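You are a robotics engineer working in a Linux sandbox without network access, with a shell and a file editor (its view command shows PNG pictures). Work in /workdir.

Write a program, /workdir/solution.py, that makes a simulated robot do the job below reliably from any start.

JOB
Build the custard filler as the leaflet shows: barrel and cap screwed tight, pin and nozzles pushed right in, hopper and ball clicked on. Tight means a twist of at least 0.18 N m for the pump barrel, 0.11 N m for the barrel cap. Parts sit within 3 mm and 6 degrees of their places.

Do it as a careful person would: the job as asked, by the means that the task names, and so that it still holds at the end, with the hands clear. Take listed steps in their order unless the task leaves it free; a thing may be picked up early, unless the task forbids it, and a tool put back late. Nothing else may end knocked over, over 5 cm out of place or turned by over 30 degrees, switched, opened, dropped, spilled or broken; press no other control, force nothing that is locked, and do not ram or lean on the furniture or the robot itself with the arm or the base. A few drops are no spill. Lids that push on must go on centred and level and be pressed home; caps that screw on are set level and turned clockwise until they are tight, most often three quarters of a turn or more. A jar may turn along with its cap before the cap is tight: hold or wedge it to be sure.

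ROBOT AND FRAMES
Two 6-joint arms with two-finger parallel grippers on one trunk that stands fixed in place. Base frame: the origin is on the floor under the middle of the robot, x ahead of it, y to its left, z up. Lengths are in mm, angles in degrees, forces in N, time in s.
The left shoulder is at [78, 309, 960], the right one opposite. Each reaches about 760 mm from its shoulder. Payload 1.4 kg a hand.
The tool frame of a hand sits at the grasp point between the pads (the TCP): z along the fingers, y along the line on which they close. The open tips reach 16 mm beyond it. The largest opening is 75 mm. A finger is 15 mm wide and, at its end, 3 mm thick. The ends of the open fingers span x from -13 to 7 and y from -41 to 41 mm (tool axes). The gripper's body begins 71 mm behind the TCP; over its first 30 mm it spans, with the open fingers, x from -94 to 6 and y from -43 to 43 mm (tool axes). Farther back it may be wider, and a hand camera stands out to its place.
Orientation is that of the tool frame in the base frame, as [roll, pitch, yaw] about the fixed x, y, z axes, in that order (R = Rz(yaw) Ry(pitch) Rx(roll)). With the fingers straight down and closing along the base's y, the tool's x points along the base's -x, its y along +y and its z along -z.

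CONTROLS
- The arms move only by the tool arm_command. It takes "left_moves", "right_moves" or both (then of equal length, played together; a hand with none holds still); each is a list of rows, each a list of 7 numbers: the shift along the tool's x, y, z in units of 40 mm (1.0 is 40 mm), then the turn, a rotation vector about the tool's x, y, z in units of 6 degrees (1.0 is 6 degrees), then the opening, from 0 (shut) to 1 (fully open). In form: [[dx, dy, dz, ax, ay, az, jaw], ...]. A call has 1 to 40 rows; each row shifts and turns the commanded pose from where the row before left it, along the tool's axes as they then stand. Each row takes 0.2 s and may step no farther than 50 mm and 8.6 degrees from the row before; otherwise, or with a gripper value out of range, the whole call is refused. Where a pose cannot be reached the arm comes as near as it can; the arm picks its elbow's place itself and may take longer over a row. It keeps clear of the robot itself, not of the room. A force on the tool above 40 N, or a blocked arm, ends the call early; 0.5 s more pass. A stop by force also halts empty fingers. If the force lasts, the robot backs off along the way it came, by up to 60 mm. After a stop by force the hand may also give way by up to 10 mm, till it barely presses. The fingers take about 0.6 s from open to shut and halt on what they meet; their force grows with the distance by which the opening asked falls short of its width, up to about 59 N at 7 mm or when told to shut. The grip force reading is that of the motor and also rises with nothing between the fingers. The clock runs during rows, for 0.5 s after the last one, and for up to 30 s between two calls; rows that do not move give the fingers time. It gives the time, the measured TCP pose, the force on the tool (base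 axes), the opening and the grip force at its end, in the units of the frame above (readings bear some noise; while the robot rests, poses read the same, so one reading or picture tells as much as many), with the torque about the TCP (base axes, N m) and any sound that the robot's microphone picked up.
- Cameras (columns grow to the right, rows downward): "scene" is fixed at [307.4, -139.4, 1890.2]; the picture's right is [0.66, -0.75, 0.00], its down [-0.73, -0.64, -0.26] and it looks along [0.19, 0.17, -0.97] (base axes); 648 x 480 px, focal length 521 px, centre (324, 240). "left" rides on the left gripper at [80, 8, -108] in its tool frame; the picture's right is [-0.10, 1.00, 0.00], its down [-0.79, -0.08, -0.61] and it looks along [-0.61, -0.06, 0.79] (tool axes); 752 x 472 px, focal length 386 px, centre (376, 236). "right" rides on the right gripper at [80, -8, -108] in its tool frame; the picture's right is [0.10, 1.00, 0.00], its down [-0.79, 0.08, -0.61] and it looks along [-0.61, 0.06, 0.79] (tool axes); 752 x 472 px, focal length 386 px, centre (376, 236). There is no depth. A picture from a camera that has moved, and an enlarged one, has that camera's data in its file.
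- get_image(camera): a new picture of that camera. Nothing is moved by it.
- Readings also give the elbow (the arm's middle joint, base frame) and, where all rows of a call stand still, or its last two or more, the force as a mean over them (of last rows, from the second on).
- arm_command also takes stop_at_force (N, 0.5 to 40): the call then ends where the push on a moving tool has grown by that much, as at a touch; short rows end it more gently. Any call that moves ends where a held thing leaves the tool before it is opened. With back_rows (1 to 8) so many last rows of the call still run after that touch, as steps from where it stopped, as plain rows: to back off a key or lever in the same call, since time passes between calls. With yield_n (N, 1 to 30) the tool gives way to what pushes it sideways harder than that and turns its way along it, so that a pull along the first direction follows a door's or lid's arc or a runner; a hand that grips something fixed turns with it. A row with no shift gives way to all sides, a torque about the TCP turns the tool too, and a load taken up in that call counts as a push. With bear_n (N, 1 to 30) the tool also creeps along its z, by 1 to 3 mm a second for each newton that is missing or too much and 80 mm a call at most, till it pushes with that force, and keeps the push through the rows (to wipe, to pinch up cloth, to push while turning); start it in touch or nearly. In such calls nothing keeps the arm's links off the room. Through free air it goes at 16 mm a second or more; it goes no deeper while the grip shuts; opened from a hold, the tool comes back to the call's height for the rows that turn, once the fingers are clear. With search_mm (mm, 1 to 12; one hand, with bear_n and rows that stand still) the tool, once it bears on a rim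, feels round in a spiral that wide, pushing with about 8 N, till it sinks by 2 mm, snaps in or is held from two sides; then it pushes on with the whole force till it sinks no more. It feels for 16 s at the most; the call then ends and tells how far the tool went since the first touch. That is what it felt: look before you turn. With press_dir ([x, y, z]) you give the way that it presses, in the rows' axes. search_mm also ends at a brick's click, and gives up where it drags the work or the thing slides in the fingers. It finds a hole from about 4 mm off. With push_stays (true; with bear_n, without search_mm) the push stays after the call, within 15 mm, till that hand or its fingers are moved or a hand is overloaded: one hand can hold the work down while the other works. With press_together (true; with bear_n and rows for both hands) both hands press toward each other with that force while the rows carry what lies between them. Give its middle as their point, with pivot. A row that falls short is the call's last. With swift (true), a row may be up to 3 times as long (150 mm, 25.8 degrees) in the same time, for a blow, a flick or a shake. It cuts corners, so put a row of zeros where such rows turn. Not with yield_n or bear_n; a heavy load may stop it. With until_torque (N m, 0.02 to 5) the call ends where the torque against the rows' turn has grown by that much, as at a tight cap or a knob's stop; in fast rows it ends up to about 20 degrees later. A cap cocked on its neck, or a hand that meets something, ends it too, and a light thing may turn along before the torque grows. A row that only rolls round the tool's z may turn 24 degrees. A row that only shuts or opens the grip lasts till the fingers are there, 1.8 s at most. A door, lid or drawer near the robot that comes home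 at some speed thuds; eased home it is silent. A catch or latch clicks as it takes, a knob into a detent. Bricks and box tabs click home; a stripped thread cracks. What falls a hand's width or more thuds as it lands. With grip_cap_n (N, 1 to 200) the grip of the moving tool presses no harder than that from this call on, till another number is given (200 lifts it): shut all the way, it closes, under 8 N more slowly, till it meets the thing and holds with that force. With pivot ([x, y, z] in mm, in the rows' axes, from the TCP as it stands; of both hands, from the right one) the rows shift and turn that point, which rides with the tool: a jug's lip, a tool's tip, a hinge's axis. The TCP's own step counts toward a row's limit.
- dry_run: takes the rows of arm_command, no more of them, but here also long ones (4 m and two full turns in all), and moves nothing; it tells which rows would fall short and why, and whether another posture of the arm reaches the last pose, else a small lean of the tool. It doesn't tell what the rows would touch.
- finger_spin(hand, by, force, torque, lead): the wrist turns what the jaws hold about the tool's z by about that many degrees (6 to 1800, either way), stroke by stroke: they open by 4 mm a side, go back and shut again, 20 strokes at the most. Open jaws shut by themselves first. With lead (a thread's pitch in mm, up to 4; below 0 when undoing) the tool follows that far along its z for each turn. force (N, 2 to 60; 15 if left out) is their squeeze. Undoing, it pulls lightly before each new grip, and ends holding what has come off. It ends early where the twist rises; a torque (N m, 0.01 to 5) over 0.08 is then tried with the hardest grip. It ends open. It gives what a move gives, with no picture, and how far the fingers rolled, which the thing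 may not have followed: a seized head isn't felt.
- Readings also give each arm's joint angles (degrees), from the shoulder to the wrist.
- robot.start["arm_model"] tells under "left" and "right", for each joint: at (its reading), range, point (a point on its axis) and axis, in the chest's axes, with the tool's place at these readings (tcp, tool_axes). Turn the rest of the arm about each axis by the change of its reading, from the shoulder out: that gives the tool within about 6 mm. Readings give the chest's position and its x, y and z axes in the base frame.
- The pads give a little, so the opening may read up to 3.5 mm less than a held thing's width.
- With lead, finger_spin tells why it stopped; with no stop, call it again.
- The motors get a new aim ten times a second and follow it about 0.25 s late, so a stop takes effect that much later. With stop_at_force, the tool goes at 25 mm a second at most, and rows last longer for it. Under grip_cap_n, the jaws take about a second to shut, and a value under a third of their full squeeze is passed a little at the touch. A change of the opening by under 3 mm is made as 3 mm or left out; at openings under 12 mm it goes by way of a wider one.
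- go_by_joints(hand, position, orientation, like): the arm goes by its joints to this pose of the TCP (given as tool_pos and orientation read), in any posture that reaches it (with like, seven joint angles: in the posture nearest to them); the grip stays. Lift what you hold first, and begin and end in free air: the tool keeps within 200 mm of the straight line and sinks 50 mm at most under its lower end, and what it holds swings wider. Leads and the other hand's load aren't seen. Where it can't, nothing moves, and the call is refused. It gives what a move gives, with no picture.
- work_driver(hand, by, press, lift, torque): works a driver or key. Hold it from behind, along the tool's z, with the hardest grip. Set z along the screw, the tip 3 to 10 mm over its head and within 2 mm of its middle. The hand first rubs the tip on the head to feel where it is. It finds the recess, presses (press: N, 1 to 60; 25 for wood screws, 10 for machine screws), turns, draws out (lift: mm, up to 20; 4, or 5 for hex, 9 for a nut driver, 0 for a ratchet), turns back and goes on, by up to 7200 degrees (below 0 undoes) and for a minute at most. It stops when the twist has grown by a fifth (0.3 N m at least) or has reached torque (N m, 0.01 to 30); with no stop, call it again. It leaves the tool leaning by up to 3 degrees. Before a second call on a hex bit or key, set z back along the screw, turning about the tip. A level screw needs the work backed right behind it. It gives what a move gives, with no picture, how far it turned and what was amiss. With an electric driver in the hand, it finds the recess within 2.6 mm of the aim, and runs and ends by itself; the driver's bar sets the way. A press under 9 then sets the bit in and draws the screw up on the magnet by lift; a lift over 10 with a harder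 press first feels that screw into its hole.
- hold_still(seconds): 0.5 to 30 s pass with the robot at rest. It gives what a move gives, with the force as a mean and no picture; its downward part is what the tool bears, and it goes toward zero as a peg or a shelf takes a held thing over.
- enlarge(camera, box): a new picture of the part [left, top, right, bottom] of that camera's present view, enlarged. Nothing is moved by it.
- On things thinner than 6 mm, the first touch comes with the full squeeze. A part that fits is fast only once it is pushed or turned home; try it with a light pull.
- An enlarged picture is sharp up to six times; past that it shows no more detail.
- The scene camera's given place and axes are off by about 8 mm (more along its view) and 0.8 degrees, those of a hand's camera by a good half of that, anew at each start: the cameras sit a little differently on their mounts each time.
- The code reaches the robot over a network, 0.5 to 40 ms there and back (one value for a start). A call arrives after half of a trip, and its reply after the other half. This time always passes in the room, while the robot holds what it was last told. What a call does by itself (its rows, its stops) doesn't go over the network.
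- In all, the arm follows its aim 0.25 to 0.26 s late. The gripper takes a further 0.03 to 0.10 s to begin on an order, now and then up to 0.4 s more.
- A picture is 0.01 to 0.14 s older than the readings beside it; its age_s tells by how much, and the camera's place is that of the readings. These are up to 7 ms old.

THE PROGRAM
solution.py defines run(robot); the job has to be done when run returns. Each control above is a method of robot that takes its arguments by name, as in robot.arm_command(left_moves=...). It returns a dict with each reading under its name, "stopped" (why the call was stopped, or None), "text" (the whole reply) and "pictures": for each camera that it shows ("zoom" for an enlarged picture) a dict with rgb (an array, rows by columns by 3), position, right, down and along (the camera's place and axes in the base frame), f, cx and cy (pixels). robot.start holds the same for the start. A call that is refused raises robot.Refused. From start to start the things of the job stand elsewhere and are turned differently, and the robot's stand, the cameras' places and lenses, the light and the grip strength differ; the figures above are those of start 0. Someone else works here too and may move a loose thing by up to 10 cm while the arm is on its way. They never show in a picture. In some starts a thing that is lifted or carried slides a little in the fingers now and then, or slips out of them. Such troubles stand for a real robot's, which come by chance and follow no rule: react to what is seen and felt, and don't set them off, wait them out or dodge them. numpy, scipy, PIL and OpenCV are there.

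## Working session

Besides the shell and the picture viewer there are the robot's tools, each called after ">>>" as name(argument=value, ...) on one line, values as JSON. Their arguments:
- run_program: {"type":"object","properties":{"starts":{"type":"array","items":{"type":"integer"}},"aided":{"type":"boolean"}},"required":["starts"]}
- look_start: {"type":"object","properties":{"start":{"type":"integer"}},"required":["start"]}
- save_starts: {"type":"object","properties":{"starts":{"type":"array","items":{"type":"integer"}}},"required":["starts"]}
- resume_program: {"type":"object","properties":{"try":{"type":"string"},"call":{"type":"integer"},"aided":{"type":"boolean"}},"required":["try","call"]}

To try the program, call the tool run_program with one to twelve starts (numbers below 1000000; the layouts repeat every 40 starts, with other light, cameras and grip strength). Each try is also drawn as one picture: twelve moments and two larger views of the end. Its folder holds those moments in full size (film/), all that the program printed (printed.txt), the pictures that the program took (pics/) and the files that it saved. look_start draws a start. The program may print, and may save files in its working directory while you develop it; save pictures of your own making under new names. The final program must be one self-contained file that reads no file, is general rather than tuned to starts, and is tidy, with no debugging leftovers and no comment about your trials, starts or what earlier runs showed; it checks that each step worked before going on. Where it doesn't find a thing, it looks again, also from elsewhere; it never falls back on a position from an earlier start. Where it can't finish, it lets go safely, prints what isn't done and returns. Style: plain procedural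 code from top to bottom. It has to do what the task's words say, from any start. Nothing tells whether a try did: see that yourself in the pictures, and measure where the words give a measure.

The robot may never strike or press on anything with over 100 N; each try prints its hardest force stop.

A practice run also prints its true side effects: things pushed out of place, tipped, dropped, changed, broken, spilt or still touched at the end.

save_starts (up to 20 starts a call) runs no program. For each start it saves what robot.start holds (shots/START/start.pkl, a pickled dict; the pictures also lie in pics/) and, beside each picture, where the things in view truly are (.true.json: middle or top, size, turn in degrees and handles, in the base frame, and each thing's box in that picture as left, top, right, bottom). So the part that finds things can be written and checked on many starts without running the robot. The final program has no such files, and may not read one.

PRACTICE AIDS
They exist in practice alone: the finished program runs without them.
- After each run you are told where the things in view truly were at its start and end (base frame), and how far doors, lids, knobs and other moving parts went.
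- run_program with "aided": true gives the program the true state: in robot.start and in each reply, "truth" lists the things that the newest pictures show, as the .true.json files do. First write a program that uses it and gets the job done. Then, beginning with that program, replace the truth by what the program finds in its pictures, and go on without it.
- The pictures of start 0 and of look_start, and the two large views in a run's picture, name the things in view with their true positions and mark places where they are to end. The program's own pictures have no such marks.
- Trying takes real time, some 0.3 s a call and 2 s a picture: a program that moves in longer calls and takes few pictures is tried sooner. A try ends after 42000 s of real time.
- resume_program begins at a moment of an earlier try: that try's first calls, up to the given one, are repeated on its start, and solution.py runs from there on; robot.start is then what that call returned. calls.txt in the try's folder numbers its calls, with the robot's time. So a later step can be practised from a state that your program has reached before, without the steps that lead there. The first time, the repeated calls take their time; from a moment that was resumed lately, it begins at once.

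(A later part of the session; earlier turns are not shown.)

```bash
cd /workdir/dev; cat src/e_looking.py src/f_planning.py
```

```text
# ---------------------------------------------------------------- looking

BODY_MIDDLE = np.array([0, -20, 60.0])
BODY_INSIDE = filling(BODY, -99, 0, 100)
BOARD = box(-455, 475, -185, 140, -100, 0)
LOOSE_PARTS = box(-500, 520, -200, 150, 0, 115)


def camera_pose(picture):
    return pose(np.array([picture['right'], picture['down'], picture['along']]).T, picture['position'])


def snap(camera, points=None):
    """A picture from a camera, or an enlarged one that takes in the given points."""
    if camera in arms and not arms[camera].get('rested'):
        note(controls.hold_still(seconds=0.5))
        arms[camera]['rested'] = True
    if points is None:
        picture = controls.get_image(camera=camera)['pictures'][camera]
    else:
        whole = {**world['cameras'][camera], 'pose': eye_of(camera)}
        size = np.array([whole['cx'], whole['cy']])
        pixels = project(whole, points)
        half = size * np.clip((np.ptp(pixels, axis=0) / 2 / size).max(), 0.3, 0.95)
        middle = np.clip((pixels.min(0) + pixels.max(0)) / 2, half, 2 * size - half)
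        window = [int(round(edge)) for edge in (*(middle - half), *(middle + half))]
        picture = controls.enlarge(camera=camera, box=window)['pictures']['zoom']
    picture = dict(picture, pose=eye_of(camera), hand=[])
    if camera in arms:
        picture['hand'] = placed(hand_shape(arms[camera]['gap']), tool_of(camera))
    return picture


def eye_of(camera):
    return tool_of(camera) @ arms[camera]['mount'] if camera in arms else camera_pose(world['cameras'][camera])


def corners(middle, radius):
    return middle + radius * np.vstack([np.eye(3), -np.eye(3)])


def viewpoint(hand, target, away, tilt, swing=0, roll=0):
    """A free pose from which the hand's camera sees a point past the fingers, from that far away or farther."""
    outward = target[:2] - [60, 300 * SIDE[hand]]
    facing = pointing(np.degrees(np.arctan2(outward[1], outward[0])) + swing, tilt) @ turn(Z, roll)
    for more in (0, 40, 80, -40, 130, -80, 190, 260, -120):
        tool = shift(target) @ facing @ shift(-arms[hand]['mount'][:3, 3] - (away + more) * np.array([-0.45, 0, 0.89]))
        joints = joints_for(hand, tool)
        if room_in_joints(joints) > 8 and clearance(hand, [joints], 75, things())[0] > 35:
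            return tool
    return None


def find_body():
    """Seeks the body all over the scene camera's picture, by its edges."""
    picture = snap('scene')
    places = np.array([[x, y, 750.0] for x in range(150, 800, 9) for y in range(-650, 650, 9)])
    places = places[in_view(picture, places, [])]
    tiles, candidates = np.unique(places[:, :2] // 330, axis=0, return_inverse=True)[1], []
    for tile in (places[tiles == k] for k in range(tiles.max() + 1)):
        for yaw in range(0, 360, 8):
            at = shift(tile.mean(0)) @ turn(Z, yaw)
            points, _, normals = visible_edges(picture, placed(BODY[:6], at), [], 9)
            if len(points) > 40:
                pixels = project(picture, tile[:, None] + (points - at[:3, 3]))
                scores = edge_score(picture, pixels, normals, 2) / len(points)
                candidates.append((scores.max(), shift(tile[scores.argmax()]) @ turn(Z, yaw)))
    fits = [fit([picture], BODY, at, at, [6, 6, 12, 0.5, 0.5, 3])
            for _, at in sorted(candidates, key=lambda candidate: -candidate[0])[:10]]
    at = max(fits, key=lambda result: result[1])[0]
    close = snap('scene', corners(carried(at, BODY_MIDDLE), 170))
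    at, quality = fit([close], BODY, at, at, [4, 4, 12, 0.6, 0.6, 1.5])
    return shift(at[:3, 3]) @ turn(Z, np.degrees(np.arctan2(at[1, 0], at[0, 0]))), quality


def calibrate_camera(hand, pictures):
    """Finds where the camera sits on the hand, from the open fingers in its pictures."""
    arm = arms[hand]
    lines = [(np.array(edge[k:k + 2]) + [0, arm['gap'] / 2, 0]) * [1, side, 1]
             for side in (1, -1) for edge in FINGER_EDGES for k in range(len(edge) - 1)]
    shape = [dict(frame=np.eye(4), lines=lines, middle=np.zeros(3), radius=0, opaque=False)]
    pictures = [dict(picture, pose=arm['mount'], hand=[]) for picture in pictures]
    error, quality = fit(pictures, shape, np.eye(4), arm['mount'], [4, 4, 4, 0.4, 0.4, 0.4])
    if quality > 0.35:
        arm['mount'] = inverse(error) @ arm['mount']


def calibrate_joints(views, first_guess):
    """Finds the offsets of the joint readings and the body's pose that explain the hand cameras' views of it."""
    def misfit(numbers):
        body, errors = first_guess @ shift(numbers[12:15]) @ turn(Z, numbers[15]), []
        for hand, joints, seen in views:
            eye = links(hand, joints + numbers[:12].reshape(2, 6)[list(SIDE).index(hand)])[-1] @ arms[hand]['mount']
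            errors.extend(untwist(inverse(body @ shift(BODY_MIDDLE)) @ eye @ seen @ shift(BODY_MIDDLE)) * [1, 1, 1, 5, 5, 5])
        return np.r_[errors, numbers / ([1.5] * 12 + [15, 15, 15, 1.5])]

    numbers = least_squares(misfit, np.zeros(16), loss='soft_l1', f_scale=2).x
    arms['left']['offsets'], arms['right']['offsets'] = numbers[:6], numbers[6:12]
    world['body'] = world['board'] = first_guess @ shift(numbers[12:15]) @ turn(Z, numbers[15])


def nearer_hand(point):
    return min(SIDE, key=lambda hand: length(point[:2] - [60, 300 * SIDE[hand]]))


def look_at(target, *view):
    """A list with a picture of a point from the nearer hand, or an empty one if that has no such view of it."""
    hand = nearer_hand(target)
    tool = viewpoint(hand, target, *view)
    if tool is None or arms[hand]['held']:
        return []
    if arms[hand]['jaw'] < 75:
        open_jaw(hand, 75)
    travel(hand, tool)
    return [snap(hand)]


def calibrate(hand, views, first_guess):
    """Looks at the body and the board from several sides, to correct the hand's camera and joint readings."""
    pictures, known = [], 0
    for x, *view in ((0, 400, 15), (0, 270, 45, 0, -20), (0, 290, 35, 30), (0, 290, 35, -30, 15), (0, 380, 45),
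                     (0, 450, 55, 0, 20), (0, 450, 40, -20), (-220, 380, 10), (-370, 340, 20, 15), (-340, 340, 20, -20),
                     (220, 380, 10), (370, 340, 20, -15), (340, 340, 20, 20)):
        target = carried(world['body'], BODY_MIDDLE if x == 0 else [x, 10, 20])
        tool = viewpoint(hand, target, *view) if (known < 4 if x == 0 else nearer_hand(target) == hand) else None
        if tool is None:
            continue
        travel(hand, tool)
        settle(hand, tool)
        pictures.append(dict(snap(hand), joints=arms[hand]['joints']))
        if in_view(pictures[-1], carried(world['body'], BODY_INSIDE), []).mean() < 0.4:
            continue
        seen, middle = world['body'], world['body'] @ shift(BODY_MIDDLE)
        for spread in ([6, 6, 6, 1, 1, 1] if known else [16, 16, 16, 2.5, 2.5, 2.5], [3, 3, 3, 0.7, 0.7, 0.7]):
            seen, quality = fit(pictures[-1:], BODY, seen, middle, spread)
        if quality > 0.45:
            known += 1
            views.append((hand, arms[hand]['joints'], inverse(pictures[-1]['pose']) @ seen))
            calibrate_joints(views, first_guess)
    if not views:
        raise Trouble('the %s camera does not find the body' % hand)
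    calibrate_camera(hand, pictures)
    calibrate_joints(views, first_guess)
    return pictures


def likeness(picture, part):
    """A copy of the picture whose colours tell how much each pixel has the colour of a part."""
    wood = carried(world['board'], np.mgrid[-440:450:12, -170:120:12, 0:1].reshape(3, -1).T)
    wood = wood[in_view(picture, wood, things() + STAND)]
    if len(wood) < 10:
        return None
    colour = np.median(colours(picture, wood), 0) + part['colour']
    tolerance = 0.3 * np.abs(part['colour']) + [0.07, 0.05, 0.45]
    return dict(picture, colours=np.exp(-0.5 * (((picture['colours'] - colour) / tolerance) ** 2).sum(2)))


def search(pictures, name, lie, around, step):
    """Seeks a part that lies in a given way by its colour and then its edges: within 200 mm of a point, or all over.

    step is the angle between the turns that are tried. Gives the pose and how well it fits, or None and 0.
    """
    part, others, undisturbed = kind(name), things([name]) + STAND, not world['at_work']
    round_part = part['axis'] is Z and lie[2, 2] > 0.9
    facings = world['board'] @ turn(Z, np.arange(0, 360, 360 if round_part else step)) @ lie
    facings[:, :3, 3], middle = 0, part['middle'] * (Z if part['axis'] is Z else 1)
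    places = np.mgrid[-560:580:4, -290:200:4, 1:2].reshape(3, -1).T - Z
    inland = -distance([BOARD], places - 50 * Z)
    places = carried(world['board'], places - np.outer(12 * (inland < 0), Z))[(inland > 15) | (not undisturbed)]
    for level, rise in ((6, 11.6), (30, 50)):  # on the body's plate and block
        places[distance(placed(BODY[:2], world['body']), places + level * Z) < 0, 2] += rise
    places = places[slice(None) if around is None else length(places - around) < 200] + carried(lie, middle)[2] * Z
    places = places[distance(others, places) > (8 if undisturbed else 3)]
    views = [(picture, like) for picture in pictures for like in [likeness(picture, part)] if like]

    def contrast(like, facing, at):
        return sum(sign * colours(like, at[..., None, :] + carried(facing, part[key] - middle)).mean(-1)
                   for sign, key in ((1, 'inside'), (-1, 'around')))

    scores, counts = np.zeros((len(facings), len(places))), np.full(len(places), 0.3)
    for picture, like in views:
        seen = in_view(picture, places, others)
        counts += seen
        seen &= colours(dict(like, colours=cv2.dilate(like['colours'], np.ones((25, 25)))), places) > 0.4
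        scores[:, seen] += [contrast(like, facing, places[seen]) for facing in facings]
    best, slope = (None, 0), 0 if undisturbed else 8
    for k in peaks(places, scores.max(0) / counts, 20, 6):
        for facing in facings[list({scores[:, k].argmax(), scores[:, k].argmax() - len(facings) // 2})]:
            at, worths = shift(places[k]) @ facing @ shift(-middle), []
            shares = [in_view(picture, carried(at, part['skin']), others).mean() for picture, _ in views]
            order = np.argsort([length(picture['pose'][:3, 3] - places[k]) for picture, _ in views])
            for picture, like in [views[i] for i in order if shares[i] > max(0.6, max(shares) - 0.15)][:3]:
                wide = 3 if worths else 4 + 0.15 * length(part['skin'] - middle).max()
                spread = [wide, wide, 1.5 + slope / 4, slope, slope, 0 if round_part else wide / 2 + slope]
                at, quality = fit([picture], part['shape'], at, shift(carried(at, middle)), spread, others)
                worths.append(quality + 0.5 * contrast(like, pose(at[:3, :3], np.zeros(3)), carried(at, middle)))
            if distance(others, carried(at, part['skin'])).min() > -1 - slope / 2:
                best = max(best, (at, (sum(worths) + 0.1) / (len(worths) + 0.25)), key=lambda result: result[1])
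    return best


def find(pictures, name, around=None, step=12):
    """Seeks a part in pictures; once the work has begun, fallen over too. Tells whether it is now known where it is."""
    lies = kind(name)['lies'][:None if world['at_work'] else 1]
    at, worth = max((search(pictures, name, lie, around, step) for lie in lies), key=lambda result: result[1])
    if worth > 0.55:
        world['loose'][name] = at
    return worth > 0.55


def survey(names, pictures=()):
    """Seeks parts all over the board, from more and more places, and gives those that it has not found."""
    pictures, missing = list(pictures), list(names)
    world['unseen'] = placed([LOOSE_PARTS], world['board'])
    for spots, view in (((), ()), ((-380, -170, 170, 380), (380, 12, 0)), ((400, 200, 0, -200, -400), (300, 25, 25)),
                        ((-400, -200, 0, 200, 400), (300, 25, -25))):
        for x in spots:
            pictures += look_at(carried(world['board'], [x, -10, 10]), *view)
        missing = [name for name in missing if not (pictures and find(pictures, name, step=12 if spots else 90))]
        if not missing:
            break
    world['unseen'] = []
    return missing


def get_ready():
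    """Finds the body, calibrates both arms on it, and finds the parts."""
    world.update(cameras=controls.start['pictures'], loose={}, fitted={}, unseen=[], cradles=[], snaps=0, clicked=set(),
                 at_work=False)
    for hand in SIDE:
        arms[hand] = dict(offsets=np.zeros(6), lag=np.array([FRICTION_LAG] * 2), jaw=75, held=None, home=True, stays=[])
    note(controls.start)
    for hand, arm in arms.items():
        arm['mount'] = inverse(tool_of(hand)) @ camera_pose(world['cameras'][hand])
    for swing in (0, -50, 45):
        for hand in SIDE:
            set_aim(hand, HOME + [swing, 0, 0, 0, 0, 0])
        at, quality = find_body()
        if quality > 0.42:
            break
    else:
        raise Trouble('the filler body is not to be seen')
    for hand in SIDE if swing else ():
        set_aim(hand, HOME)
    world.update(body=at, board=at, body_in_scene=at, body_lost=False, unseen=placed([LOOSE_PARTS], at))
    views = []
    pictures = {hand: calibrate(hand, views, at) for hand in SIDE}
    for hand, arm in arms.items():
        for picture in pictures[hand]:
            tool = links(hand, picture['joints'] + arm['offsets'])[-1]
            picture.update(pose=tool @ arm['mount'], hand=placed(hand_shape(75), tool))
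    pairs = ('ring', 'cone', 'nozzle')
    survey([name + number for name in KIT for number in ((' 1', ' 2') if name in pairs else ('',))],
           pictures['left'] + pictures['right'])
    world['cradles'] = things(['body'] + [name for name in world['loose'] if not kind(name)['rest']])
    world['at_work'] = True


# ---------------------------------------------------------------- choosing grasps

FINGERTIP, FINGER_CORNER = np.array([1, 0, 15.0]), np.array([7, 0, 15.5])

# The leaflet's order, and each part's seat in the body's frame.
SEATS = {'ring 1': (INLET, 0, 61.5), 'ring 2': (PUMP, 0, 61.5), 'cone 1': (INLET, 0, 70), 'cone 2': (PUMP, 0, 70),
         'barrel': (PUMP, 0, 69.5), 'spring': (PUMP, 0, 82), 'piston': (PUMP, 0, 112), 'cap': (PUMP, 0, 135),
         'collar': (PUMP, 0, 153), 'handle': (0, 0, 194), 'pin': (0, -15.7, 194), 'ball': (118.2, 0, 202),
         'tray': (60, -92, 12), 'nozzle 1': (35, -56, 43.6), 'nozzle 2': (85, -56, 43.6),
         'hopper': (INLET, 0, 69.5), 'lid': (INLET, 0, 171)}

# pinches: where the lowest corner of the fingers may take the part. headings: which way they may point in its frame.
# steepest: how far they may tilt. width: across the pinch. squeeze: the grip's force.
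# entry: how far from its seat the part comes to the mouth. lean: how it leans there. step: how far aside it tries
# if it sticks there. bite: how far past the mouth it counts as inside. play: how far off its line it may then seem.
# drop: how far from its seat it is let go. mate: the part that it goes into or onto.
# fit: whether it is loose, pushed in or pressed till it snaps. tight: the twist that it is screwed to.
HANDLING = {
    'ring': dict(pinches=[(x, 0, 6.5) for x in (-21, 21)], width=6, squeeze=12, entry=20.5, lean=8, bite=1.8, drop=15),
    'cone': dict(pinches=[(0, 0, 14)], width=12, squeeze=20, entry=12, drop=1),
    'barrel': dict(pinches=[(0, 0, 50)], width=44, squeeze=20, entry=12.5, drop=6, tight=0.18),
    'spring': dict(pinches=[(0, 0, 17)], width=32, squeeze=10, entry=63, bite=8, play=8, step=2.8, drop=49,
                   mate='barrel'),
    'piston': dict(pinches=[(0, 0, 52)], width=12, squeeze=25, entry=33, play=5, step=2, drop=2, mate='barrel'),
    'cap': dict(pinches=[(0, 0, 3)], width=55.5, squeeze=25, entry=36, play=13, drop=6, mate='piston', tight=0.11),
    'collar': dict(pinches=[(0, 0, 3)], width=26, squeeze=25, entry=32, play=13, drop=3, mate='piston'),
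    'handle': dict(pinches=[(118.3, 0, 9.5)], headings=(70, 90, 110, 250, 270, 290), width=8, squeeze=60, entry=20,
                   lean=10, play=12, drop=0),
    'pin': dict(pinches=[(0, 0.5, -4.5)], steepest=34, width=17.5, squeeze=60, entry=42, drop=14, fit='push'),
    'ball': dict(pinches=[(0, 0, 4)], width=32, squeeze=60, entry=16, bite=2.5, play=6, drop=0.5, mate='handle',
                 fit='snap'),
    'tray': dict(pinches=[(x, 0, 7) for x in (-48.7, 48.7)], headings=(90, 270), width=2.4, squeeze=30, entry=5,
                 lean=7, play=5, drop=1),
    'nozzle': dict(pinches=[(0, -9, -7)], width=19.8, squeeze=60, entry=23, lean=8, bite=1.8, drop=0, fit='push'),
    'hopper': dict(pinches=[(x, 0, 86) for x in (-50.7, 50.7)], width=3.4, squeeze=40, entry=12.5, drop=1.5),
    # The hopper only clicks on under a push along its middle, which it gets through the lid's knob.
    'lid': dict(pinches=[(0, 0, 15)], width=23, squeeze=30, entry=8, play=5, drop=1, mate='hopper', fit='snap'),
}


# The handle has play in its fork, the ball moves it, and the tray has play in its frame: how well they are centred.
TOLERANCES = dict(handle=(1.6, 3, 2), ball=(9, 1.2, 2.5), tray=(1.4, 1.4, 2))

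# For parts that lie awkwardly: where the middle of the pads may take them, and how far they may lean when set upright.
RESCUES = dict(hopper=([(x, 0, 99) for x in (-50.7, 50.7)], 10), handle=([(118.3, 0, 16)], 30), collar=([(0, 0, 7)], 45),
               cone=([(0, 0, 18)], 30), pin=([(0, -7, 0)], 0), nozzle=([(0, -8, 0)], 0), piston=([(0, 0, 50)], 30),
               spring=([(0, 0, 18)], 33), barrel=([(0, 0, 52)], 20))


def grasp_at(pinch, heading, tilt, upright):
    """The tool's pose for a pinch. The more the fingers are tilted, the deeper they take an upright part."""
    tool = pointing(heading, tilt) @ shift(-FINGERTIP - upright * np.clip((tilt - 10) / 5, 0, 6) * X)
    return shift(pinch - Z * carried(tool, FINGER[0])[:, 2].min()) @ tool


for key, part in KIT.items():
    part.update(headings=(90,), steepest=54, lean=0, bite=4, play=3.5, step=1.2, mate=None, fit='loose', tight=0)
    part.update(HANDLING[key], way=Y if part['axis'] is Y else -Z)
    ways = list(itertools.product(part['pinches'], part['headings'], range(-2, part['steepest'] + 1, 4)))
    part['grasps'] = np.array([grasp_at(*way, part['axis'] is not Y) for way in ways])
    part['slant'] = np.array([abs(tilt - 20) / 150 for _, _, tilt in ways])
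    # Steep fingers lie along the hopper's round rim as a chord. They only serve to fetch it from far off.
    part['steep'] = np.array([max(0, tilt - 34) * (key == 'hopper') for _, _, tilt in ways])
    part['grasps'] = shift(np.outer(part['steep'], [0, 0.6, 0.25])) @ part['grasps']
    if part['axis'] is Y:
        part['turns'] = turn(Y, np.arange(-60, 61, 5))
    else:
        part['turns'] = turn(Z, np.arange(0, 360, 6 if part['axis'] is Z else 180 if key == 'tray' else 360))
    if key in ('spring', 'collar', 'barrel'):  # both ends are alike
        flip = shift((part['edges'][:, 2].min() + part['edges'][:, 2].max()) * Z) @ turn(X, 180)
        part['turns'] = np.vstack([part['turns'], part['turns'] @ flip])
    if key in RESCUES:
        pads, most = RESCUES[key]
        ways = list(itertools.product(pads, (90,) if part['axis'] is Z else (90, 270), range(-130, 131, 10)))
        part['rescues'] = np.array([shift(pad) @ pointing(*way) @ shift([-1, 0, -11]) for pad, *way in ways])
        leans = turn(part['rescues'][:, :3, 1] * np.array([[np.clip(tilt - np.clip(tilt, -10, 30), -most, most)]
                                                           for _, _, tilt in ways]))
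        part['leans'] = np.array([inverse(part['foot']) @ grounded(part, lean) for lean in leans])


def ease(hand, tools, gap, shape):
    """How well the arm can pass through each row of tool poses: above 0 if it can, and about 1 if with ease."""
    joints = joints_for(hand, tools)
    room = np.minimum((room_in_joints(joints) - 2) / 18, (joints[..., 2] - 22) / 45).min(-1)  # a bent elbow is steadier
    free, possible = np.full(room.shape, -1.0), (room > 0) & (tools[..., 0, 2, 2] < -0.25)
    if possible.any():
        gaps = clearance(hand, joints[possible].reshape(-1, 6), gap, shape, touch=True)
        free[possible] = (gaps.reshape(possible.sum(), -1).min(1) - 2) / 12
    return np.minimum(room, free).clip(None, 1) + 0.03 * (room + free).clip(None, 5) * (np.minimum(room, free) > 0)


def reach(name, at, seated=False, grasps=None):
    """For each hand and grasp: the ease of holding a part at a pose, and that pose with the part turned for it."""
    part = kind(name)
    steps = np.outer([part['drop'], part['entry'] + 10], -at[:3, :3] @ part['way']) if seated else np.outer([0, 45], Z)
    poses, shape = at @ part['turns'], things([name])
    tools = shift(steps) @ (poses @ (part['grasps'] if grasps is None else grasps)[:, None])[:, :, None]
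    eases = np.array([ease(hand, tools, min(75, part['width'] + (8 if seated else 18)), shape) for hand in SIDE])
    if seated:
        eases[:, part['steep'] > 0] = -1
    level = 1 - np.abs(tools[:, :, 0, 2, 1]) * (0.4 if seated else 0.8)
    eases = np.where(eases > 0, eases * level, -1)
    return eases.max(-1), poses[eases.argmax(-1)]


def best_grasp(name, source, target):
    """Of two reaches: the least ease, the hand, the tool's pose in the part's frame, and the part's two poses."""
    least = np.minimum(source[0], target[0])
    worth = np.where(least > 0, least + 0.2 * (source[0] + target[0]) - kind(name)['slant'] - kind(name)['steep'] / 15, -9)
    k = np.unravel_index(worth.argmax(), worth.shape)
    return least[k], list(SIDE)[k[0]], kind(name)['grasps'][k[1]], source[1][k], target[1][k]


def free_places(name, lies=(), yaws=(-20, 0, 20)):
    """Poses on the board where a part could be set down, upright or lying in one of the given ways."""
    part, taken = kind(name), placed(things([name]) + world['cradles'], inverse(world['board']))

    def room(poses):
        skins = np.array([carried(at, part['skin']) for at in poses])
        return np.minimum(distance(taken, skins) - 15, -distance([BOARD], skins * [1, 1, 0] - 50 * Z)).min(1)

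    spots = np.mgrid[-440:460:20, -160:130:20, 0:1].reshape(3, -1).T
    spots = spots[peaks(spots, room(shift(spots) @ part['foot']), 60, 20)]
    poses = np.array([shift(spot) @ turn(Z, yaw) @ lie for spot in spots for lie in (part['foot'], *lies)
                      for yaw in ((0,) if part['axis'] is Z and lie[2, 2] > 0.9 else yaws)]).reshape(-1, 4, 4)
    return world['board'] @ poses[room(poses) > -5] if len(poses) else poses


def plan_rescue(name, target):
    """For a part that lies awkwardly: chooses the first of up to three moves after which a grasp takes it to its seat."""
    part = kind(name)
    source = reach(name, world['loose'][name], grasps=part['rescues'])
    for places in (free_places(name), free_places(name, [lie for lie in part['lies'] if lie[2, 2] < 0.9], range(0, 360, 30))):
        upright = places[:, 2, 2] > 0.9
        leans = np.where(upright[:, None, None, None], part['leans'], np.eye(4))
        takes = np.array([reach(name, place, grasps=part['rescues'])[0] for place in places])
        leaves = [reach(name, place, grasps=lean @ part['rescues']) for place, lean in zip(places, leans)]
        eases = np.array([leave[0] for leave in leaves]) * (1 - 0.5 * length(leans[:, None, :, :2, 2]))
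        onward = np.array([best_grasp(name, reach(name, place), target)[0] if good else -1
                           for place, good in zip(places, upright)])
        for _ in range(3):
            worth = np.minimum(np.minimum(source[0], eases), onward[:, None, None]) + 0.02 * (source[0] + eases)
            place, *k = np.unravel_index(worth.argmax(), worth.shape)
            if worth.max() > 0.12:
                log('  rescue', name, _, worth.max().round(2), k, pretty(inverse(world['board']) @ places[place]))  #dev
                return (list(SIDE)[k[0]], part['rescues'][k[1]], source[1][k[0], k[1]], inverse(leans[place, k[1]]),
                        leaves[place][1][k[0], k[1]])
            onward = np.minimum(np.minimum(takes[:, None], eases).max((2, 3)), onward).max(1)
    return None


def plan(name, goal):
    """Chooses how to take a part to its seat or, where no one grasp does that well, to a free place on the way.

    Gives the hand, the grasp, the part's pose for it, a change of the part's frame that makes it fit where it is to go,
    and the free place or None.
    """
    source, target = reach(name, world['loose'][name]), reach(name, goal, True)
    least, *choice, end = best_grasp(name, source, target)
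    best = 3 * least, *choice, inverse(end) @ goal, None
    for place in free_places(name) if least < 0.25 and source[0].max() > 0 else ():
        between = reach(name, place)
        first, *choice, end = best_grasp(name, source, between)
        second = best_grasp(name, between, target)[0]
        worth = min(first, second) + 0.2 * second - length(place[:3, 3] - world['loose'][name][:3, 3]) / 2000
        best = max(best, (worth if min(first, second) > 0 else -1, *choice, np.eye(4), end), key=lambda result: result[0])
    log('  grasp', name, best[1], 'tilt', round(np.degrees(np.arccos(-best[2][2, 2]))), round(best[0], 2), best[-1] is None) if best[0] > 0 else 0  #dev
    choice = best[1:] if best[0] > 0 else 'rescues' in kind(name) and plan_rescue(name, target)
    if not choice:
        raise Trouble('the %s is out of reach' % name)
    return choice


def front_ease(body):
    """With the body at a pose: the ease of fitting the hardest of the parts that go in from the front."""
    kept, names, eases = dict(world), list(SEATS), []
    for name in (name for name in names if kind(name)['way'] is Y):
        world.update(body=body, loose={}, fitted={before: shift(SEATS[before]) for before in names[:names.index(name)]})
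        eases.append(reach(name, body @ shift(SEATS[name]), True)[0].max())
    world.update(kept)
    return min(eases)


def plan_strokes(name):
    """Chooses the hand and the grasp that can turn a fitted part farthest. Gives the tool's poses in the part's frame."""
    post = placed([box(-24, 21, -25, 25, 61, 215)], world['body'])  # with a margin, since the body turns if it is brushed
    part, shape, best = kind(name), things([name]) + post, (0, None, [])
    holds = turn(Z, np.arange(354, -1, -6)) @ part['grasps'][:, None]
    for hand in SIDE:
        tools = (world['body'] @ shift(SEATS[name]) @ holds)[:, :, None]
        for row, eases in zip(holds, ease(hand, tools, part['width'] + 10, shape)):
            first = eases.argmin()
            for good, run in itertools.groupby(np.roll(np.arange(len(row)), -first), lambda k: eases[k] > 0.3):
                run = list(run)
                best = max(best, (good * eases[run].clip(0, 0.7).sum(), hand, row[run]), key=lambda result: result[0])
    if len(best[2]) < 4:
        raise Trouble('there is no room to turn the %s' % name)
    return best[1:]


def plan_touch(hand, spots, costs):
    """Chooses one of some spots in the body's frame, and the tool's pose there in which the shut fingers touch it."""
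    ways = list(itertools.product(range(len(spots)), range(-60, 241, 20), (0, 15, 30, 42)))
    tools = np.array([shift(spots[k]) @ pointing(*way) @ shift(-FINGER_CORNER) for k, *way in ways])
    eases, overhead = (ease(hand, shift(np.outer(heights, Z)) @ world['body'] @ tools[:, None], 0, things())
                       for heights in ([0, 30], [70, 110]))
    if eases.max() <= 0:
        raise Trouble('there is no room for the %s hand on the body' % hand)
    worths = eases + 0.3 * overhead.clip(-1, 1) - [costs[k] + tilt / 300 for k, _, tilt in ways]
    return tools[np.argmax(np.where(eases > 0, worths, -9))]


VERBOSE = True; log = print  #dev
```

```bash
cd /workdir/dev; head -c 29000 src/g_handling.py
```

```text
# ---------------------------------------------------------------- taking parts up

def find_again(name, pictures=()):
    """Seeks a part that is not where it was: near that place, from farther off too, and then all over the board."""
    pictures, place = list(pictures), carried(world['loose'].pop(name), kind(name)['middle'])
    place[2] = world['board'][2, 3]
    for view in ((330, 15), (330, 30, 35), (330, 30, -35)):
        world['unseen'] = placed([box(-110, 110, -110, 110, 0, 80)], shift(place))
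        pictures += look_at(place, *view)
        world['unseen'] = []
        if find(pictures, name, place):
            return
    if survey([name], pictures):
        raise Trouble('the %s is not to be found' % name)


def locate(name, pictures):
    """Measures a loose part in close pictures. Tells whether it still stands about where it was thought to."""
    part, others, guess = kind(name), things([name]), world['loose'][name]
    for wide, slope in ((5, 2 if part['axis'] is Y else 0.4), (8, 7)):
        spread = [wide, wide, wide * len(pictures) / 2, slope, slope, wide / 2 * (part['axis'] is not Z or guess[2, 2] < 0.9)]
        at, quality = fit(pictures, part['shape'], guess, shift(carried(guess, part['middle'])), spread, others)
        if quality > 0.45:
            break
    else:
        find_again(name)
        return False
    best = at, 0
    for roll in (0, 180, 90, 270) if name == 'handle' else ():  # only its peg tells which way round it lies
        for end in (at @ turn(X, roll), at @ turn(X, roll) @ shift([117.3, 0, 0]) @ turn(Z, 180)):
            quality = fit(pictures, part['shape'][1:], end, end, [0.7] * 3 + [0] * 3, placed(part['shape'][:1], end))[1]
            best = max(best, (end, quality), key=lambda result: result[1])
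        if best[1] > 0.4:
            break
    world['loose'][name] = best[0]
    change = untwist(inverse(guess) @ best[0])
    return length(change[:3]) < 15 and length(change[3:]) < 20


def grasp(hand, name, at, tool, squeeze):
    """Shuts the fingers on a part, which should be at a pose for which the tool was to be at another."""
    arm, part = arms[hand], kind(name)
    log('pick miss', untwist(inverse(tool) @ tool_of(hand)).round(1))  #dev
    shut_jaw(hand, squeeze)
    log('gap', arm['gap'], 'for', part['width'], untwist(inverse(tool) @ tool_of(hand)).round(1))  #dev
    arm.update(held=name, grip=inverse(tool_of(hand)) @ at, pinched=carried(inverse(tool_of(hand)) @ tool, FINGERTIP),
               lean=np.eye(4))
    move_in_grip(hand, shift(-arm['pinched'][1] * Y))
    return holding(hand)


def move_in_grip(hand, motion):
    """Takes note of a motion of the held part, given in the tool's frame."""
    arms[hand].update(grip=motion @ arms[hand]['grip'], pinched=carried(motion, arms[hand]['pinched']))


def holding(hand):
    """Whether the fingers stand as far apart as the part in them is wide."""
    width = kind(arms[hand]['held'])['width']
    return max(width - 4.5, 0.25 * width) < arms[hand]['gap'] < width + 3


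def pick(name):
    """Takes a part up. Gives the hand, and a free place where it is to be set down or None if it can go to its seat."""
    part = kind(name)
    if name not in world['loose'] and survey([name]):
        raise Trouble('the %s is not to be found' % name)
    for tries in range(7):
        hand, hold, world['loose'][name], change, place = plan(name, world['body'] @ shift(SEATS[name]))
        open_jaw(hand, part['width'] + 18)
        travel(hand, shift(52 * Z) @ world['loose'][name] @ hold)
        pictures = [snap(hand)]
        if not locate(name, pictures):
            continue
        settle(hand, shift(22 * Z) @ world['loose'][name] @ hold)
        # It takes both pictures to tell how far off a see-through part is.
        if not locate(name, [snap(hand)] + ([] if part['shape'][0]['opaque'] else pictures)):
            continue
        descend(hand, world['loose'][name] @ hold)
        if grasp(hand, name, world['loose'][name], world['loose'][name] @ hold, part['squeeze']):
            low = tool_of(hand)
            glide(hand, shift(25 * Z) @ low)
            if see_held(hand, [snap(hand, held_points(hand))], things([name])):
                miss = carried(inverse(arms[hand]['grip']), FINGERTIP) - carried(hold, FINGERTIP)
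                log('pinch', name, miss.round(1))  #dev
                if tries > 1 or place is not None or length(miss) < 6 and (miss[2] > -1.8 or not name.startswith('ring')):
                    arms[hand]['grip'] = arms[hand]['grip'] @ change
                    del world['loose'][name]
                    return hand, place
            if holding(hand):
                descend(hand, low)
        open_jaw(hand, part['width'] + 18)
        glide(hand, shift(35 * Z) @ tool_of(hand))
    raise Trouble('the %s cannot be taken up' % name)


def held_pose(hand):
    return tool_of(hand) @ arms[hand]['grip']


def held_points(hand):
    skin = carried(tool_of(hand), load_of(hand))
    return np.vstack([skin + 12, skin - 12])


def see_held(hand, pictures, blockers):
    """Measures how the part sits in the fingers. Tells whether it is there."""
    arm, shape = arms[hand], kind(arms[hand]['held'])['shape']
    pinch = tool_of(hand) @ shift([-2, 0, 10])
    move_in_grip(hand, shift(-arm['pinched'][1] * Y))  # what is pinched stays midway between the fingers
    best = fit(pictures, shape, held_pose(hand), pinch, [0] * 6, blockers)
    for margin, spread in ((0.015, [1, 0.5, 1, 0.7, 2, 0.7]), (0.04, [4, 0.6, 4, 2, 7, 2]), (0.06, [7, 1, 7, 4, 16, 4])):
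        result = fit(pictures, shape, held_pose(hand), pinch, spread, blockers)
        best = result if result[1] > best[1] + margin else best
        if best[1] > 0.52:
            break
    if best[1] > 0.38:
        move_in_grip(hand, inverse(tool_of(hand)) @ best[0] @ inverse(arm['grip']))
    return best[1] > 0.38 and holding(hand)


def let_go(hand, way=-Z):
    """Opens the fingers and draws them back against a direction."""
    open_jaw(hand, max(kind(arms[hand]['held'])['width'] + 10, 30 * arms[hand]['held'].startswith('ring')))
    glide(hand, shift(-30 * way) @ tool_of(hand), 50)


def set_down(hand, place):
    """Sets the held part down on the board."""
    arm, tool = arms[hand], place @ inverse(arms[hand]['grip'])
    travel(hand, shift(30 * Z) @ tool)
    glide(hand, shift(-4 * Z) @ tool, 35)
    world['loose'][arm['held']] = held_pose(hand)
    let_go(hand)


def put_aside(hand):
    """Sets the held part down on a free place that the hand reaches well, as upright as the grip allows."""
    arm, part = arms[hand], kind(arms[hand]['held'])
    places = (free_places(arm['held'], yaws=(0,))[:, None] @ turn(Z, np.arange(0, 360, 20))).reshape(-1, 4, 4)
    for lean in turn(arm['grip'][1, :3], np.array([0, 15, -15, 30, -30, 60, -60, 90, -90])):
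        grip = arm['grip'] @ inverse(grounded(part, lean)) @ part['foot']
        eases = ease(hand, shift(np.outer([0, 30], Z)) @ (places @ inverse(grip))[:, None], part['width'] + 10, things())
        if eases.max(initial=0) > 0:
            worths = np.where(eases > 0, eases - length(places[:, :3, 3] - held_pose(hand)[:3, 3]) / 600, -9)
            arm['grip'] = grip
            return set_down(hand, places[worths.argmax()])
    raise Trouble('there is no room to set the %s down' % arm['held'])


# ---------------------------------------------------------------- putting parts in

def assembly(without=None):
    """The shape of the parts that are fitted."""
    return [solid for name, seat in world['fitted'].items() if name != without
            for solid in placed(kind(name)['shape'], world['body'] @ seat)]


def seat_of(name):
    """A part's seat in the body's frame, shifted with the part that it goes into or onto."""
    part, mouth = kind(name), SEATS[name] - kind(name)['entry'] * kind(name)['way']
    moved = world['fitted'][part['mate']] @ inverse(shift(SEATS[part['mate']])) if part['mate'] else np.eye(4)
    return moved @ shift(SEATS[name]) if name == 'ball' else shift(SEATS[name] + carried(moved, mouth) - mouth)


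def way_of(name):
    return (world['body'] @ seat_of(name))[:3, :3] @ kind(name)['way']


def look(hand, name, wide=1.5):
    """Measures the body, the mate and the held part from close by a part's seat. Gives an enlarged picture."""
    part, arm = kind(name), arms[hand]
    mouth = world['body'] @ shift(SEATS[name] - part['entry'] * part['way'])
    held = placed(part['shape'], held_pose(hand)) if arm['held'] else []
    points = corners(mouth[:3, 3], 35)
    pictures = [snap(hand), snap(hand, np.vstack([points, held_points(hand)]) if held else points)]
    best = None, 0
    for spread in (wide, 6, 12):
        at, _ = fit(pictures[:1], BODY, world['body'], mouth, [spread] * 3 + [spread / 6] * 3, held + assembly())
        result = fit(pictures, BODY, at, mouth, [1, 1, 1, 0.25, 0.25, 0.25], held + assembly())
        best = result if result[1] > best[1] + 0.03 else best
        if best[1] > 0.48:
            break
    if best[1] < 0.4:
        world['body_lost'] = True
        raise Trouble('the body is not to be seen from the seat of the %s' % name)
    world['body'] = best[0]
    body, mate = placed(BODY, world['body']), part['mate']
    if mate and held:
        at = world['body'] @ world['fitted'][mate]
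        slack = (at, [0.7, 0.7, 0.7, 1, 5, 0.5]) if mate == 'handle' else (mouth, [1.2, 1.2, 0.5, 0.8, 0.8, 0.4])
        at, quality = fit(pictures, kind(mate)['shape'], at, *slack, held + body + assembly(mate))
        if quality > 0.4:
            world['fitted'][mate] = inverse(world['body']) @ at
    if held and not see_held(hand, pictures[1:], body + assembly(name)):
        raise Trouble('the %s has left the fingers' % name)
    log('look', name, misfit(hand, name).round(1) if held else '', (seat_of(name)[:3, 3] - SEATS[name]).round(1) if mate else '', verr(name, inverse(world['body']) @ held_pose(hand)) if held else '')  #dev
    return pictures[1]


def come_near(hand, name, tool):
    """Goes to a pose near a part's seat, given in the body's frame, after a look from farther off."""
    for back in (45, 20, 0):
        off = shift(back * (backward(world['body'] @ tool) + 0.5 * Z)) @ world['body'] @ tool
        joints = joints_for(hand, off)
        if min(room_in_joints(joints) - 3, joints[2] - 36, clearance(hand, [joints], arms[hand]['gap'], things(), load_of(hand))[0] - 8) > 0:
            break
    travel(hand, off)
    look(hand, name, 5)
    travel(hand, world['body'] @ tool)


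def misfit(hand, name):
    """The shift and turn of the held part from its seat."""
    return untwist(inverse(world['body'] @ seat_of(name)) @ held_pose(hand))


def short_of(hand, name):
    """How far the held part, or the corner that it leads with, still has to go along its way."""
    return (arms[hand]['lean'][:3, 3] - misfit(hand, name)[:3]) @ kind(name)['way']


def entered(hand, name):
    """Whether the held part is past the mouth of its seat."""
    part = kind(name)
    return (short_of(hand, name) < max(part['entry'] - part['bite'], part['drop'] + 1.5)
            and length(np.cross(misfit(hand, name)[:3], part['way'])) < part['play'])


def tool_before(hand, name, back, aside=0):
    """The tool's pose when the held part is that far from its seat. Once well in, it heads for the plain seat."""
    arm, part = arms[hand], kind(name)
    seat = seat_of(name) if back > max(part['entry'] - 20, 4) else shift(SEATS[name])
    return world['body'] @ seat @ shift(aside - back * part['way']) @ arm['lean'] @ inverse(arm['grip'])


def sideways(hand, name):
    """The direction across a part's way in which the camera judges distances worst, and the one square to it."""
    across = np.cross(held_pose(hand)[:3, 3] - eye_of(hand)[:3, 3], way_of(name))
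    return np.cross(way_of(name), across) / length(across), across / length(across)


def rock(hand, name, force):
    """Pushes the held part lightly along its way and moves it round, so that it slips in."""
    angles, sizes = np.arange(20) * np.pi / 3, np.r_[np.linspace(0.7, 1.7, 15), 1.3, 0.9, 0.5, 0, 0]
    round_and_round = np.c_[np.sin(angles), 0.7 * np.sin(angles - np.minimum(angles, np.pi / 2))] * sizes[:, None]
    push(hand, tool_before(hand, name, short_of(hand, name)), held_pose(hand)[:3, 3],
         force * way_of(name) + round_and_round @ sideways(hand, name))
    log('rock', misfit(hand, name).round(1))  #dev


def leaning(hand, name):
    """How the held part leans at the mouth of its seat, the way that it is then drawn, and where it is set straight.

    A ring leads with the side away from the fingers, and ends with the inner finger on top of the boss. The tray leads
    with a corner by the fingers. The handle keeps off the stop behind its fork.
    """
    arm, part = arms[hand], kind(name)
    pinch = carried(inverse(arm['grip']), arm['pinched']) * [1, 1, 0]
    if name.startswith('ring'):
        draw = pinch / length(pinch)
        return shift(-1.5 * draw) @ turn(np.cross(draw, Z), part['lean']), draw, (part['entry'] - 8.5, -3 * draw)
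    if name == 'tray':
        draw = np.sqrt(0.5) * np.array([np.sign(pinch[0]), -1, 0])
        return shift(6.7 * Z - 3.5 * draw) @ turn(np.cross(Z, draw), part['lean']), 1.2 * draw, (-2, 2 * draw)
    draw, off = Z if part['way'] is Y else -Y, 3 * X * (name == 'handle')
    return shift(off) @ turn(np.cross(draw, part['way']), part['lean']), draw, (part['entry'] - 10, 4 * draw + off)


def enter(hand, name):
    """Steers the held part by sight into the mouth of its seat. Where it sticks, it tries again a little aside.

    A part with little play leans, so that one edge dips in first, and is drawn against that side of the mouth.
    """
    arm, part, upright = arms[hand], kind(name), kind(name)['way'][2] != 0
    for aside in part['step'] * np.array([0, 0, 1, -1, 0, 2, -2, 0]):
        joints = joints_for(hand, tool_before(hand, name, part['entry']))
        if min(room_in_joints(joints), clearance(hand, [joints], arm['gap'], things(), touch=True)[0] + 4) < 0:
            break
        arm['lean'], draw, straight = leaning(hand, name)
        offset = shift(aside * sideways(hand, name)[0])
        for _ in range(4):
            settle(hand, offset @ tool_before(hand, name, part['entry'] + 10), way_of(name))
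            look(hand, name)
            error = untwist(inverse(offset @ tool_before(hand, name, short_of(hand, name)) @ arm['grip']) @ held_pose(hand))
            if length(error[:3]) < (3 if upright else 2) and length(error[3:]) < 2 and short_of(hand, name) > part['entry'] + 6:
                break
        if upright:
            trim(hand, arm['grip'][:3, 3], (offset @ tool_before(hand, name, part['entry']) @ arm['grip'])[:3, 3])
            depth = part['entry'] - max(7, part['bite'] + 3)
            lower = (depth - short_of(hand, name)) / levers(hand, held_pose(hand)[:3, 3])[0][1, 2]
            lead = (arm['lag'][0] + arm['lag'][1]) / 2 + lower * np.array([[0.3], [0.6], [0.8], [1], [1]])
            play(hand, resting(hand) + lead * np.eye(6)[1])
        else:
            glide(hand, offset @ tool_before(hand, name, part['entry'] - 8), 14)
        log('dip', aside, misfit(hand, name).round(1))  #dev
        if part['lean']:
            glide(hand, tool_before(hand, name, part['entry'] - 6, 8 * draw), 14)
            log('wipe', misfit(hand, name).round(1))  #dev
            arm['lean'] = np.eye(4)
            glide(hand, tool_before(hand, name, *straight), 20)
            log('straight', misfit(hand, name).round(1))  #dev
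        if not entered(hand, name):
            rock(hand, name, 2.5)
        look(hand, name)
        if entered(hand, name):
            if part['mate'] == 'piston':  # the rod leans with the part that is now round it
                world['fitted']['piston'] = shift(SEATS['piston'])
            return
        glide(hand, shift((short_of(hand, name) - part['entry'] - 16) * way_of(name)) @ tool_of(hand), 40)
    raise Trouble('the %s does not go into its seat' % name)


def feed(hand, name):
    """Moves the held part on along its way, a little at a time, until it is at its depth or sticks."""
    part = kind(name)
    for _ in range(8):
        if short_of(hand, name) < part['drop'] + 1.5:
            return
        back = max(short_of(hand, name) - 14, part['drop'] - 1)
        glide(hand, tool_before(hand, name, back), 35)
        log('feed', round(back, 1), misfit(hand, name).round(1), arms[hand]['force'])  #dev
        if short_of(hand, name) > back + 4:
            rock(hand, name, 3.5)
            if short_of(hand, name) > back + 4:
                return


def hold_body(hand, name):
    """Bears down on the body with one hand, while the other stays with the part that it is about to push."""
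    arms[OTHER[hand]]['stays'] = arm_shape(OTHER[hand])
    spots = [(x, -112, 12) for x in (-100, -70, -40, -15)]  # only the plate's front keeps the pin's high push from tipping it
    spots += [(60, -112, 12)] if name == 'pin' else [(x, -60, 12) for x, _, _ in spots] + [(0, 0, 206)]
    tool = world['body'] @ plan_touch(hand, spots, [abs(x - SEATS[name][0]) / 400 for x, _, _ in spots])
    open_jaw(hand, 0)
    travel(hand, shift(30 * Z) @ tool)
    glide(hand, shift(-6 * Z) @ tool, 35)
    push(hand, tool_of(hand), carried(tool_of(hand), FINGER_CORNER), np.outer(np.linspace(2, 30, 10), -Z))
    log('holding', untwist(inverse(tool) @ tool_of(hand)).round(1), arms[hand]['force'])  #dev


def release_body(hand):
    relax(hand)
    glide(hand, shift(30 * Z) @ tool_of(hand))
    travel(hand, HOME)
    arms[OTHER[hand]]['stays'] = []


def press(hand, name, depth=3.5, advance=1.0):
    """Pushes the held part on, harder and harder, until it snaps in or, as a plain push fit, has come within depth
    of its seat and then gone on by less than advance."""
    arm, snaps, force, left = arms[hand], world['snaps'], 12 if name == 'ball' else 4, 99
    for _ in range(12):
        if kind(name)['fit'] == 'push':
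            rock(hand, name, force)
        else:
            push(hand, tool_before(hand, name, short_of(hand, name)), held_pose(hand)[:3, 3],
                 np.outer(force - np.array([3, 2, 1, 0, 0, 0]), way_of(name)))
        if world['snaps'] > snaps:
            world['clicked'].add(name)
            return relax(hand)
        look(hand, name)
        left, last = short_of(hand, name), left
        aim, tool = links(hand, [arm['aim'], arm['read']])[-1][:, :3, 3]
        log('PUSH', round(force), misfit(hand, name).round(1), arms[hand]['force'], length(aim - tool).round()); truth(name)  #dev
        if kind(name)['fit'] == 'push' and left < depth and last - left < advance:
            return relax(hand)
        if not arm['aim_known']:
            break
        force = min(force + 4, force * STRAIN / length(aim - tool), 36)
    raise Trouble('the %s does not go home' % name)


def centre(hand, name, tolerance):
    """Moves the held part by sight until it is within a tolerance, along each of the body's axes, of its seat."""
    lead = np.zeros(3)
    for _ in range(6):
        look(hand, name)
        error = SEATS[name] - carried(inverse(world['body']), held_pose(hand)[:3, 3])
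        log('centre', error.round(1))  #dev
        if np.all(np.abs(error) < tolerance):
            return
        lead = 0.7 * lead + error * (np.abs(error) > tolerance) * 0.8
        glide(hand, shift(world['body'][:3, :3] @ (error + lead)) @ tool_of(hand), 25)


def shift_grip(hand, name, back):
    """Takes a part that sticks in its seat that much farther back, so that the fingers do not meet the body."""
    at, tool = held_pose(hand), shift(-back * way_of(name)) @ tool_of(hand)
    open_jaw(hand, kind(name)['width'] + 14)
    glide(hand, tool, 30)
    if not grasp(hand, name, at, tool, kind(name)['squeeze']):
        raise Trouble('the %s has left the fingers' % name)


def see_seated(hand, name):
    """Measures where a part that has been let go sits: at its seat, on the way in or cocked. Gives that pose in the
    body's frame, or None."""
    part, close, best = kind(name), look(hand, name, 2), (None, 0)
    blockers, along = placed(BODY, world['body']) + assembly(name), np.abs(part['way'])
    guesses = [(part['drop'] * bool(part['tight']) / 2, np.eye(4), [*(1.5 + 1.5 * along), 2, 2, 1])]
    for axis in (0 * X, X, -X, Y, -Y):
        guesses.append((part['entry'] / 2, turn(axis, 17), [*(3 + part['entry'] / 3 * along), 7, 7, 3]))
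    for k, (back, cocked, spread) in enumerate(guesses):
        guess = world['body'] @ seat_of(name) @ shift(-back * part['way']) @ cocked
        result = fit([close], part['shape'], guess, guess @ shift(part['middle']), spread, blockers)
        best = result if result[1] > best[1] + 0.06 else best
        if best[1] > (0.6 if k > 1 else 0.5):
            break
    log('SEATED', name, round(best[1], 2), best[1] and untwist(inverse(world['body'] @ shift(SEATS[name])) @ best[0]).round(1), best[1] and verr(name, inverse(world['body']) @ best[0]))  #dev
    return inverse(world['body']) @ best[0] if best[1] > 0.38 else None


def reach_down(hand, name, tools, merits, gap):
    """Comes down with open fingers to the best of some poses at a part's seat. Gives it, and the pose above it."""
    eases = ease(hand, shift(np.outer([0, 40], Z)) @ world['body'] @ tools[:, None], gap, things([name]))
    if eases.max() <= 0:
        raise Trouble('there is no room for the hand at the %s' % name)
    tool = tools[np.argmax(np.where(eases > 0, eases + merits - tools[:, 2, 2], -99))]
    over = shift((SEATS[name][2] + kind(name)['entry'] + 30 - tool[2, 3]) * Z) @ tool
    open_jaw(hand, gap)
    come_near(hand, name, shift(10 * Z) @ over)
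    settle(hand, world['body'] @ over)
    look(hand, name)
    glide(hand, world['body'] @ tool, 30)
    return world['body'] @ tool, world['body'] @ over


def push_ring(hand, name, high):
    """Pushes a ring that hangs cocked on its boss down, with a finger on each side and both toward its high side."""
    ways = np.array([pointing(heading, tilt) for heading in range(0, 360, 10) for tilt in (6, 18, 30, 42)])
    across = np.cross(ways[:, :3, 1], Z)
    spots = SEATS[name] + Z + 7 * np.clip(2 * across @ high, -1, 1)[:, None] * across
    _, over = reach_down(hand, name, shift(spots) @ ways @ shift(-FINGER_CORNER), 2 * np.abs(ways[:, :3, 1] @ high), 39)
    glide(hand, shift(14 * world['body'][:3, :3] @ high - 8 * Z) @ tool_of(hand), 25)
    log('ring push', high.round(1), pretty(inverse(world['body']) @ tool_of(hand)), carried(inverse(world['body'] @ shift(SEATS[name])) @ tool_of(hand), FINGER_CORNER).round(1))  #dev
    glide(hand, over)


def retake_ring(hand, name, high):
    """Takes a ring that is hooked on the top of its boss up again, by its high side."""
    part = kind(name)
    level = shift(SEATS[name] + (part['drop'] + 1) * Z - 2 * high)
    tools = (level @ part['turns'][:, None] @ part['grasps']).reshape(-1, 4, 4)
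    tool, over = reach_down(hand, name, tools, ((tools @ [*FINGERTIP, 1])[:, :3] - level[:3, 3]) @ high / 4, 24)
    if grasp(hand, name, world['body'] @ level, tool, part['squeeze']):
        del world['fitted'][name]
    else:
        open_jaw(hand, 24)
    glide(hand, over)


def sits_well(name, at):
    """Whether a pose in the body's frame is as near to a part's seat as it need be for the work to go on."""
    part = kind(name)
    error = untwist(inverse(shift(SEATS[name])) @ at)
    lateral, back = length(np.cross(error[:3], part['way'])), -error[:3] @ part['way']
    slant = length(error[3:] if part['axis'] is None else np.cross(error[3:], part['axis']))
    most = {'handle': (3.3, 2.5, 4), 'tray': (4, 2.8, 2.2), 'spring': (5, 6, 12), 'piston': (5, 5, 9)}.get(name, (4, 3.5, 5))
    return np.all(np.array([lateral, abs(back) - 7 * bool(part['tight']), slant]) < most)


def inspect(hand, name):
    """How a part that has been let go sits, if need be seen from elsewhere too: its pose in the body's frame, or None."""
    seen, seat = None, carried(world['body'], SEATS[name] + kind(name)['middle'])
    for view in (None, (190, 30), (190, 20, 30), (190, 40, -30)):
        tool = view and viewpoint(hand, seat, *view)
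        if tool is not None:
            open_jaw(hand, 75)
            travel(hand, tool)
        elif view:
            continue
        at = see_seated(hand, name)
        if at is not None and (sits_well(name, at) or seen is not None and length(at[:3, 3] - seen[:3, 3]) < 2):
            return at
        seen = seen if at is None else at
    return seen


def check_seat(hand, name):
    """Makes sure that a part that has been let go sits in its seat. One that does not is counted as loose again."""
    at = inspect(hand, name)
    for pushes in range(8 * name.startswith('ring')):
        if at is None or sits_well(name, at) or length(at[:2, 3] - SEATS[name][:2]) > 10:
            break
        high = -at[:3, 2] * [1, 1, 0] / (length(at[:2, 2]) + 1e-6)
        if pushes >= 3 and at[2, 3] + 18 * length(at[:2, 2]) > SEATS[name][2] + 17.5:
            retake_ring(hand, name, high)
        else:
            push_ring(hand, name, high)
        if arms[hand]['held'] or pushes == 7:
            raise Trouble('the %s hangs on its boss' % name)
        at = inspect(hand, name)
    if at is not None and sits_well(name, at):
        world['fitted'][name] = at
        return
    del world['fitted'][name]
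    world['loose'][name] = world['body'] @ (shift(SEATS[name]) if at is None else at)
    if at is None:
        find_again(name)
    raise Trouble('the %s does not sit right' % name)


def bring(name):
    """Takes a part up, unless a hand has it already, and steers it into the mouth of its seat. Gives that hand."""
    hand = next((hand for hand in SIDE if arms[hand]['held'] == name), None)
    while hand is None:
        hand, place = pick(name)
        if place is not None:
            hand = set_down(hand, place)
    if not entered(hand, name):
        come_near(hand, name, inverse(world['body']) @ tool_before(hand, name, kind(name)['entry'] + 20))
        enter(hand, name)
    save('entered ' + name)  #dev
    return hand


def push_home(hand, name):
    """Pushes the held pin or nozzle right in, while the other hand holds the body."""
    hold_body(OTHER[hand], name)
    if name == 'pin' and short_of(hand, name) > 14:
        press(hand, name, 14, 99)
        shift_grip(hand, name, 12)
    press(hand, name)
    world['fitted'][name] = shift(SEATS[name])
    release_body(OTHER[hand])


def put_in(name):
    """Puts a part into its seat and lets go of it."""
    hand, part = bring(name), kind(name)
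    if part['fit'] == 'push':
        push_home(hand, name)
    else:
        feed(hand, name)
    if part['fit'] == 'loose' and short_of(hand, name) > part['drop'] + 6:
        raise Trouble('the %s sticks on its way in' % name)
    if part['fit'] == 'snap' and name not in world['clicked']:
        press(hand, name)
    world['fitted'][name] = shift(SEATS[name])
    if name in TOLERANCES:
        centre(hand, name, TOLERANCES[name])
    let_go(hand, way_of(name))
    if name != 'ball' and part['fit'] != 'push':
        check_seat(hand, name)


# ---------------------------------------------------------------- screwing

def stroke(hand, name, holds, squeeze):
    """Grips a fitted part at the first hold, turns it through the others and lets go. Gives the twist at the end."""
    arm = arms[hand]
    at = world['body'] @ shift([*SEATS[name][:2], world['fitted'][name][2, 3]])
    glide(hand, at @ holds[0], 40)
    if not grasp(hand, name, at, at @ holds[0], squeeze):
        open_jaw(hand, kind(name)['width'] + 16)
        return 0
    follow(hand, joints_for(hand, shift(-3 * Z) @ at @ holds[1:]))
    torque = arm['torque'][2] + np.cross(tool_of(hand)[:3, 3] - at[:3, 3], arm['force'])[2] / 1000
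    log('stroke', squeeze, len(holds), 'twist %.2f' % torque, untwist(inverse(at @ holds[-1]) @ tool_of(hand)).round(1), arm['force'], arm['torque'])  #dev
    if not arm['aim_known']:
        set_aim(hand, arm['read'])
    open_jaw(hand, kind(name)['width'] + 16)
    follow(hand, joints_for(hand, at @ holds[::-1]))
    return torque


def screw(name):
    """Turns a part down its thread in long strokes with a grip that slips at the end, then tight in short firm ones."""
    part, (hand, holds) = kind(name), plan_strokes(name)
    middle = holds[len(holds) // 2 - 2:][:4]
    open_jaw(hand, part['width'] + 16)
    come_near(hand, name, world['fitted'][name] @ shift(20 * Z) @ holds[len(holds) // 2])
    follow(hand, joints_for(hand, world['body'] @ world['fitted'][name] @ shift(5 * Z) @ holds[len(holds) // 2::-1]))
    turned, firm, torque, height, last = 0, 0, 0, part['drop'], np.inf
    for _ in range(30):
        at = see_seated(hand, name)
        if at is not None:
            world['fitted'][name], height = at, at[2, 3] - SEATS[name][2]
        if firm >= 2:
            break
        stalled = height < 0.4 or heigh
```

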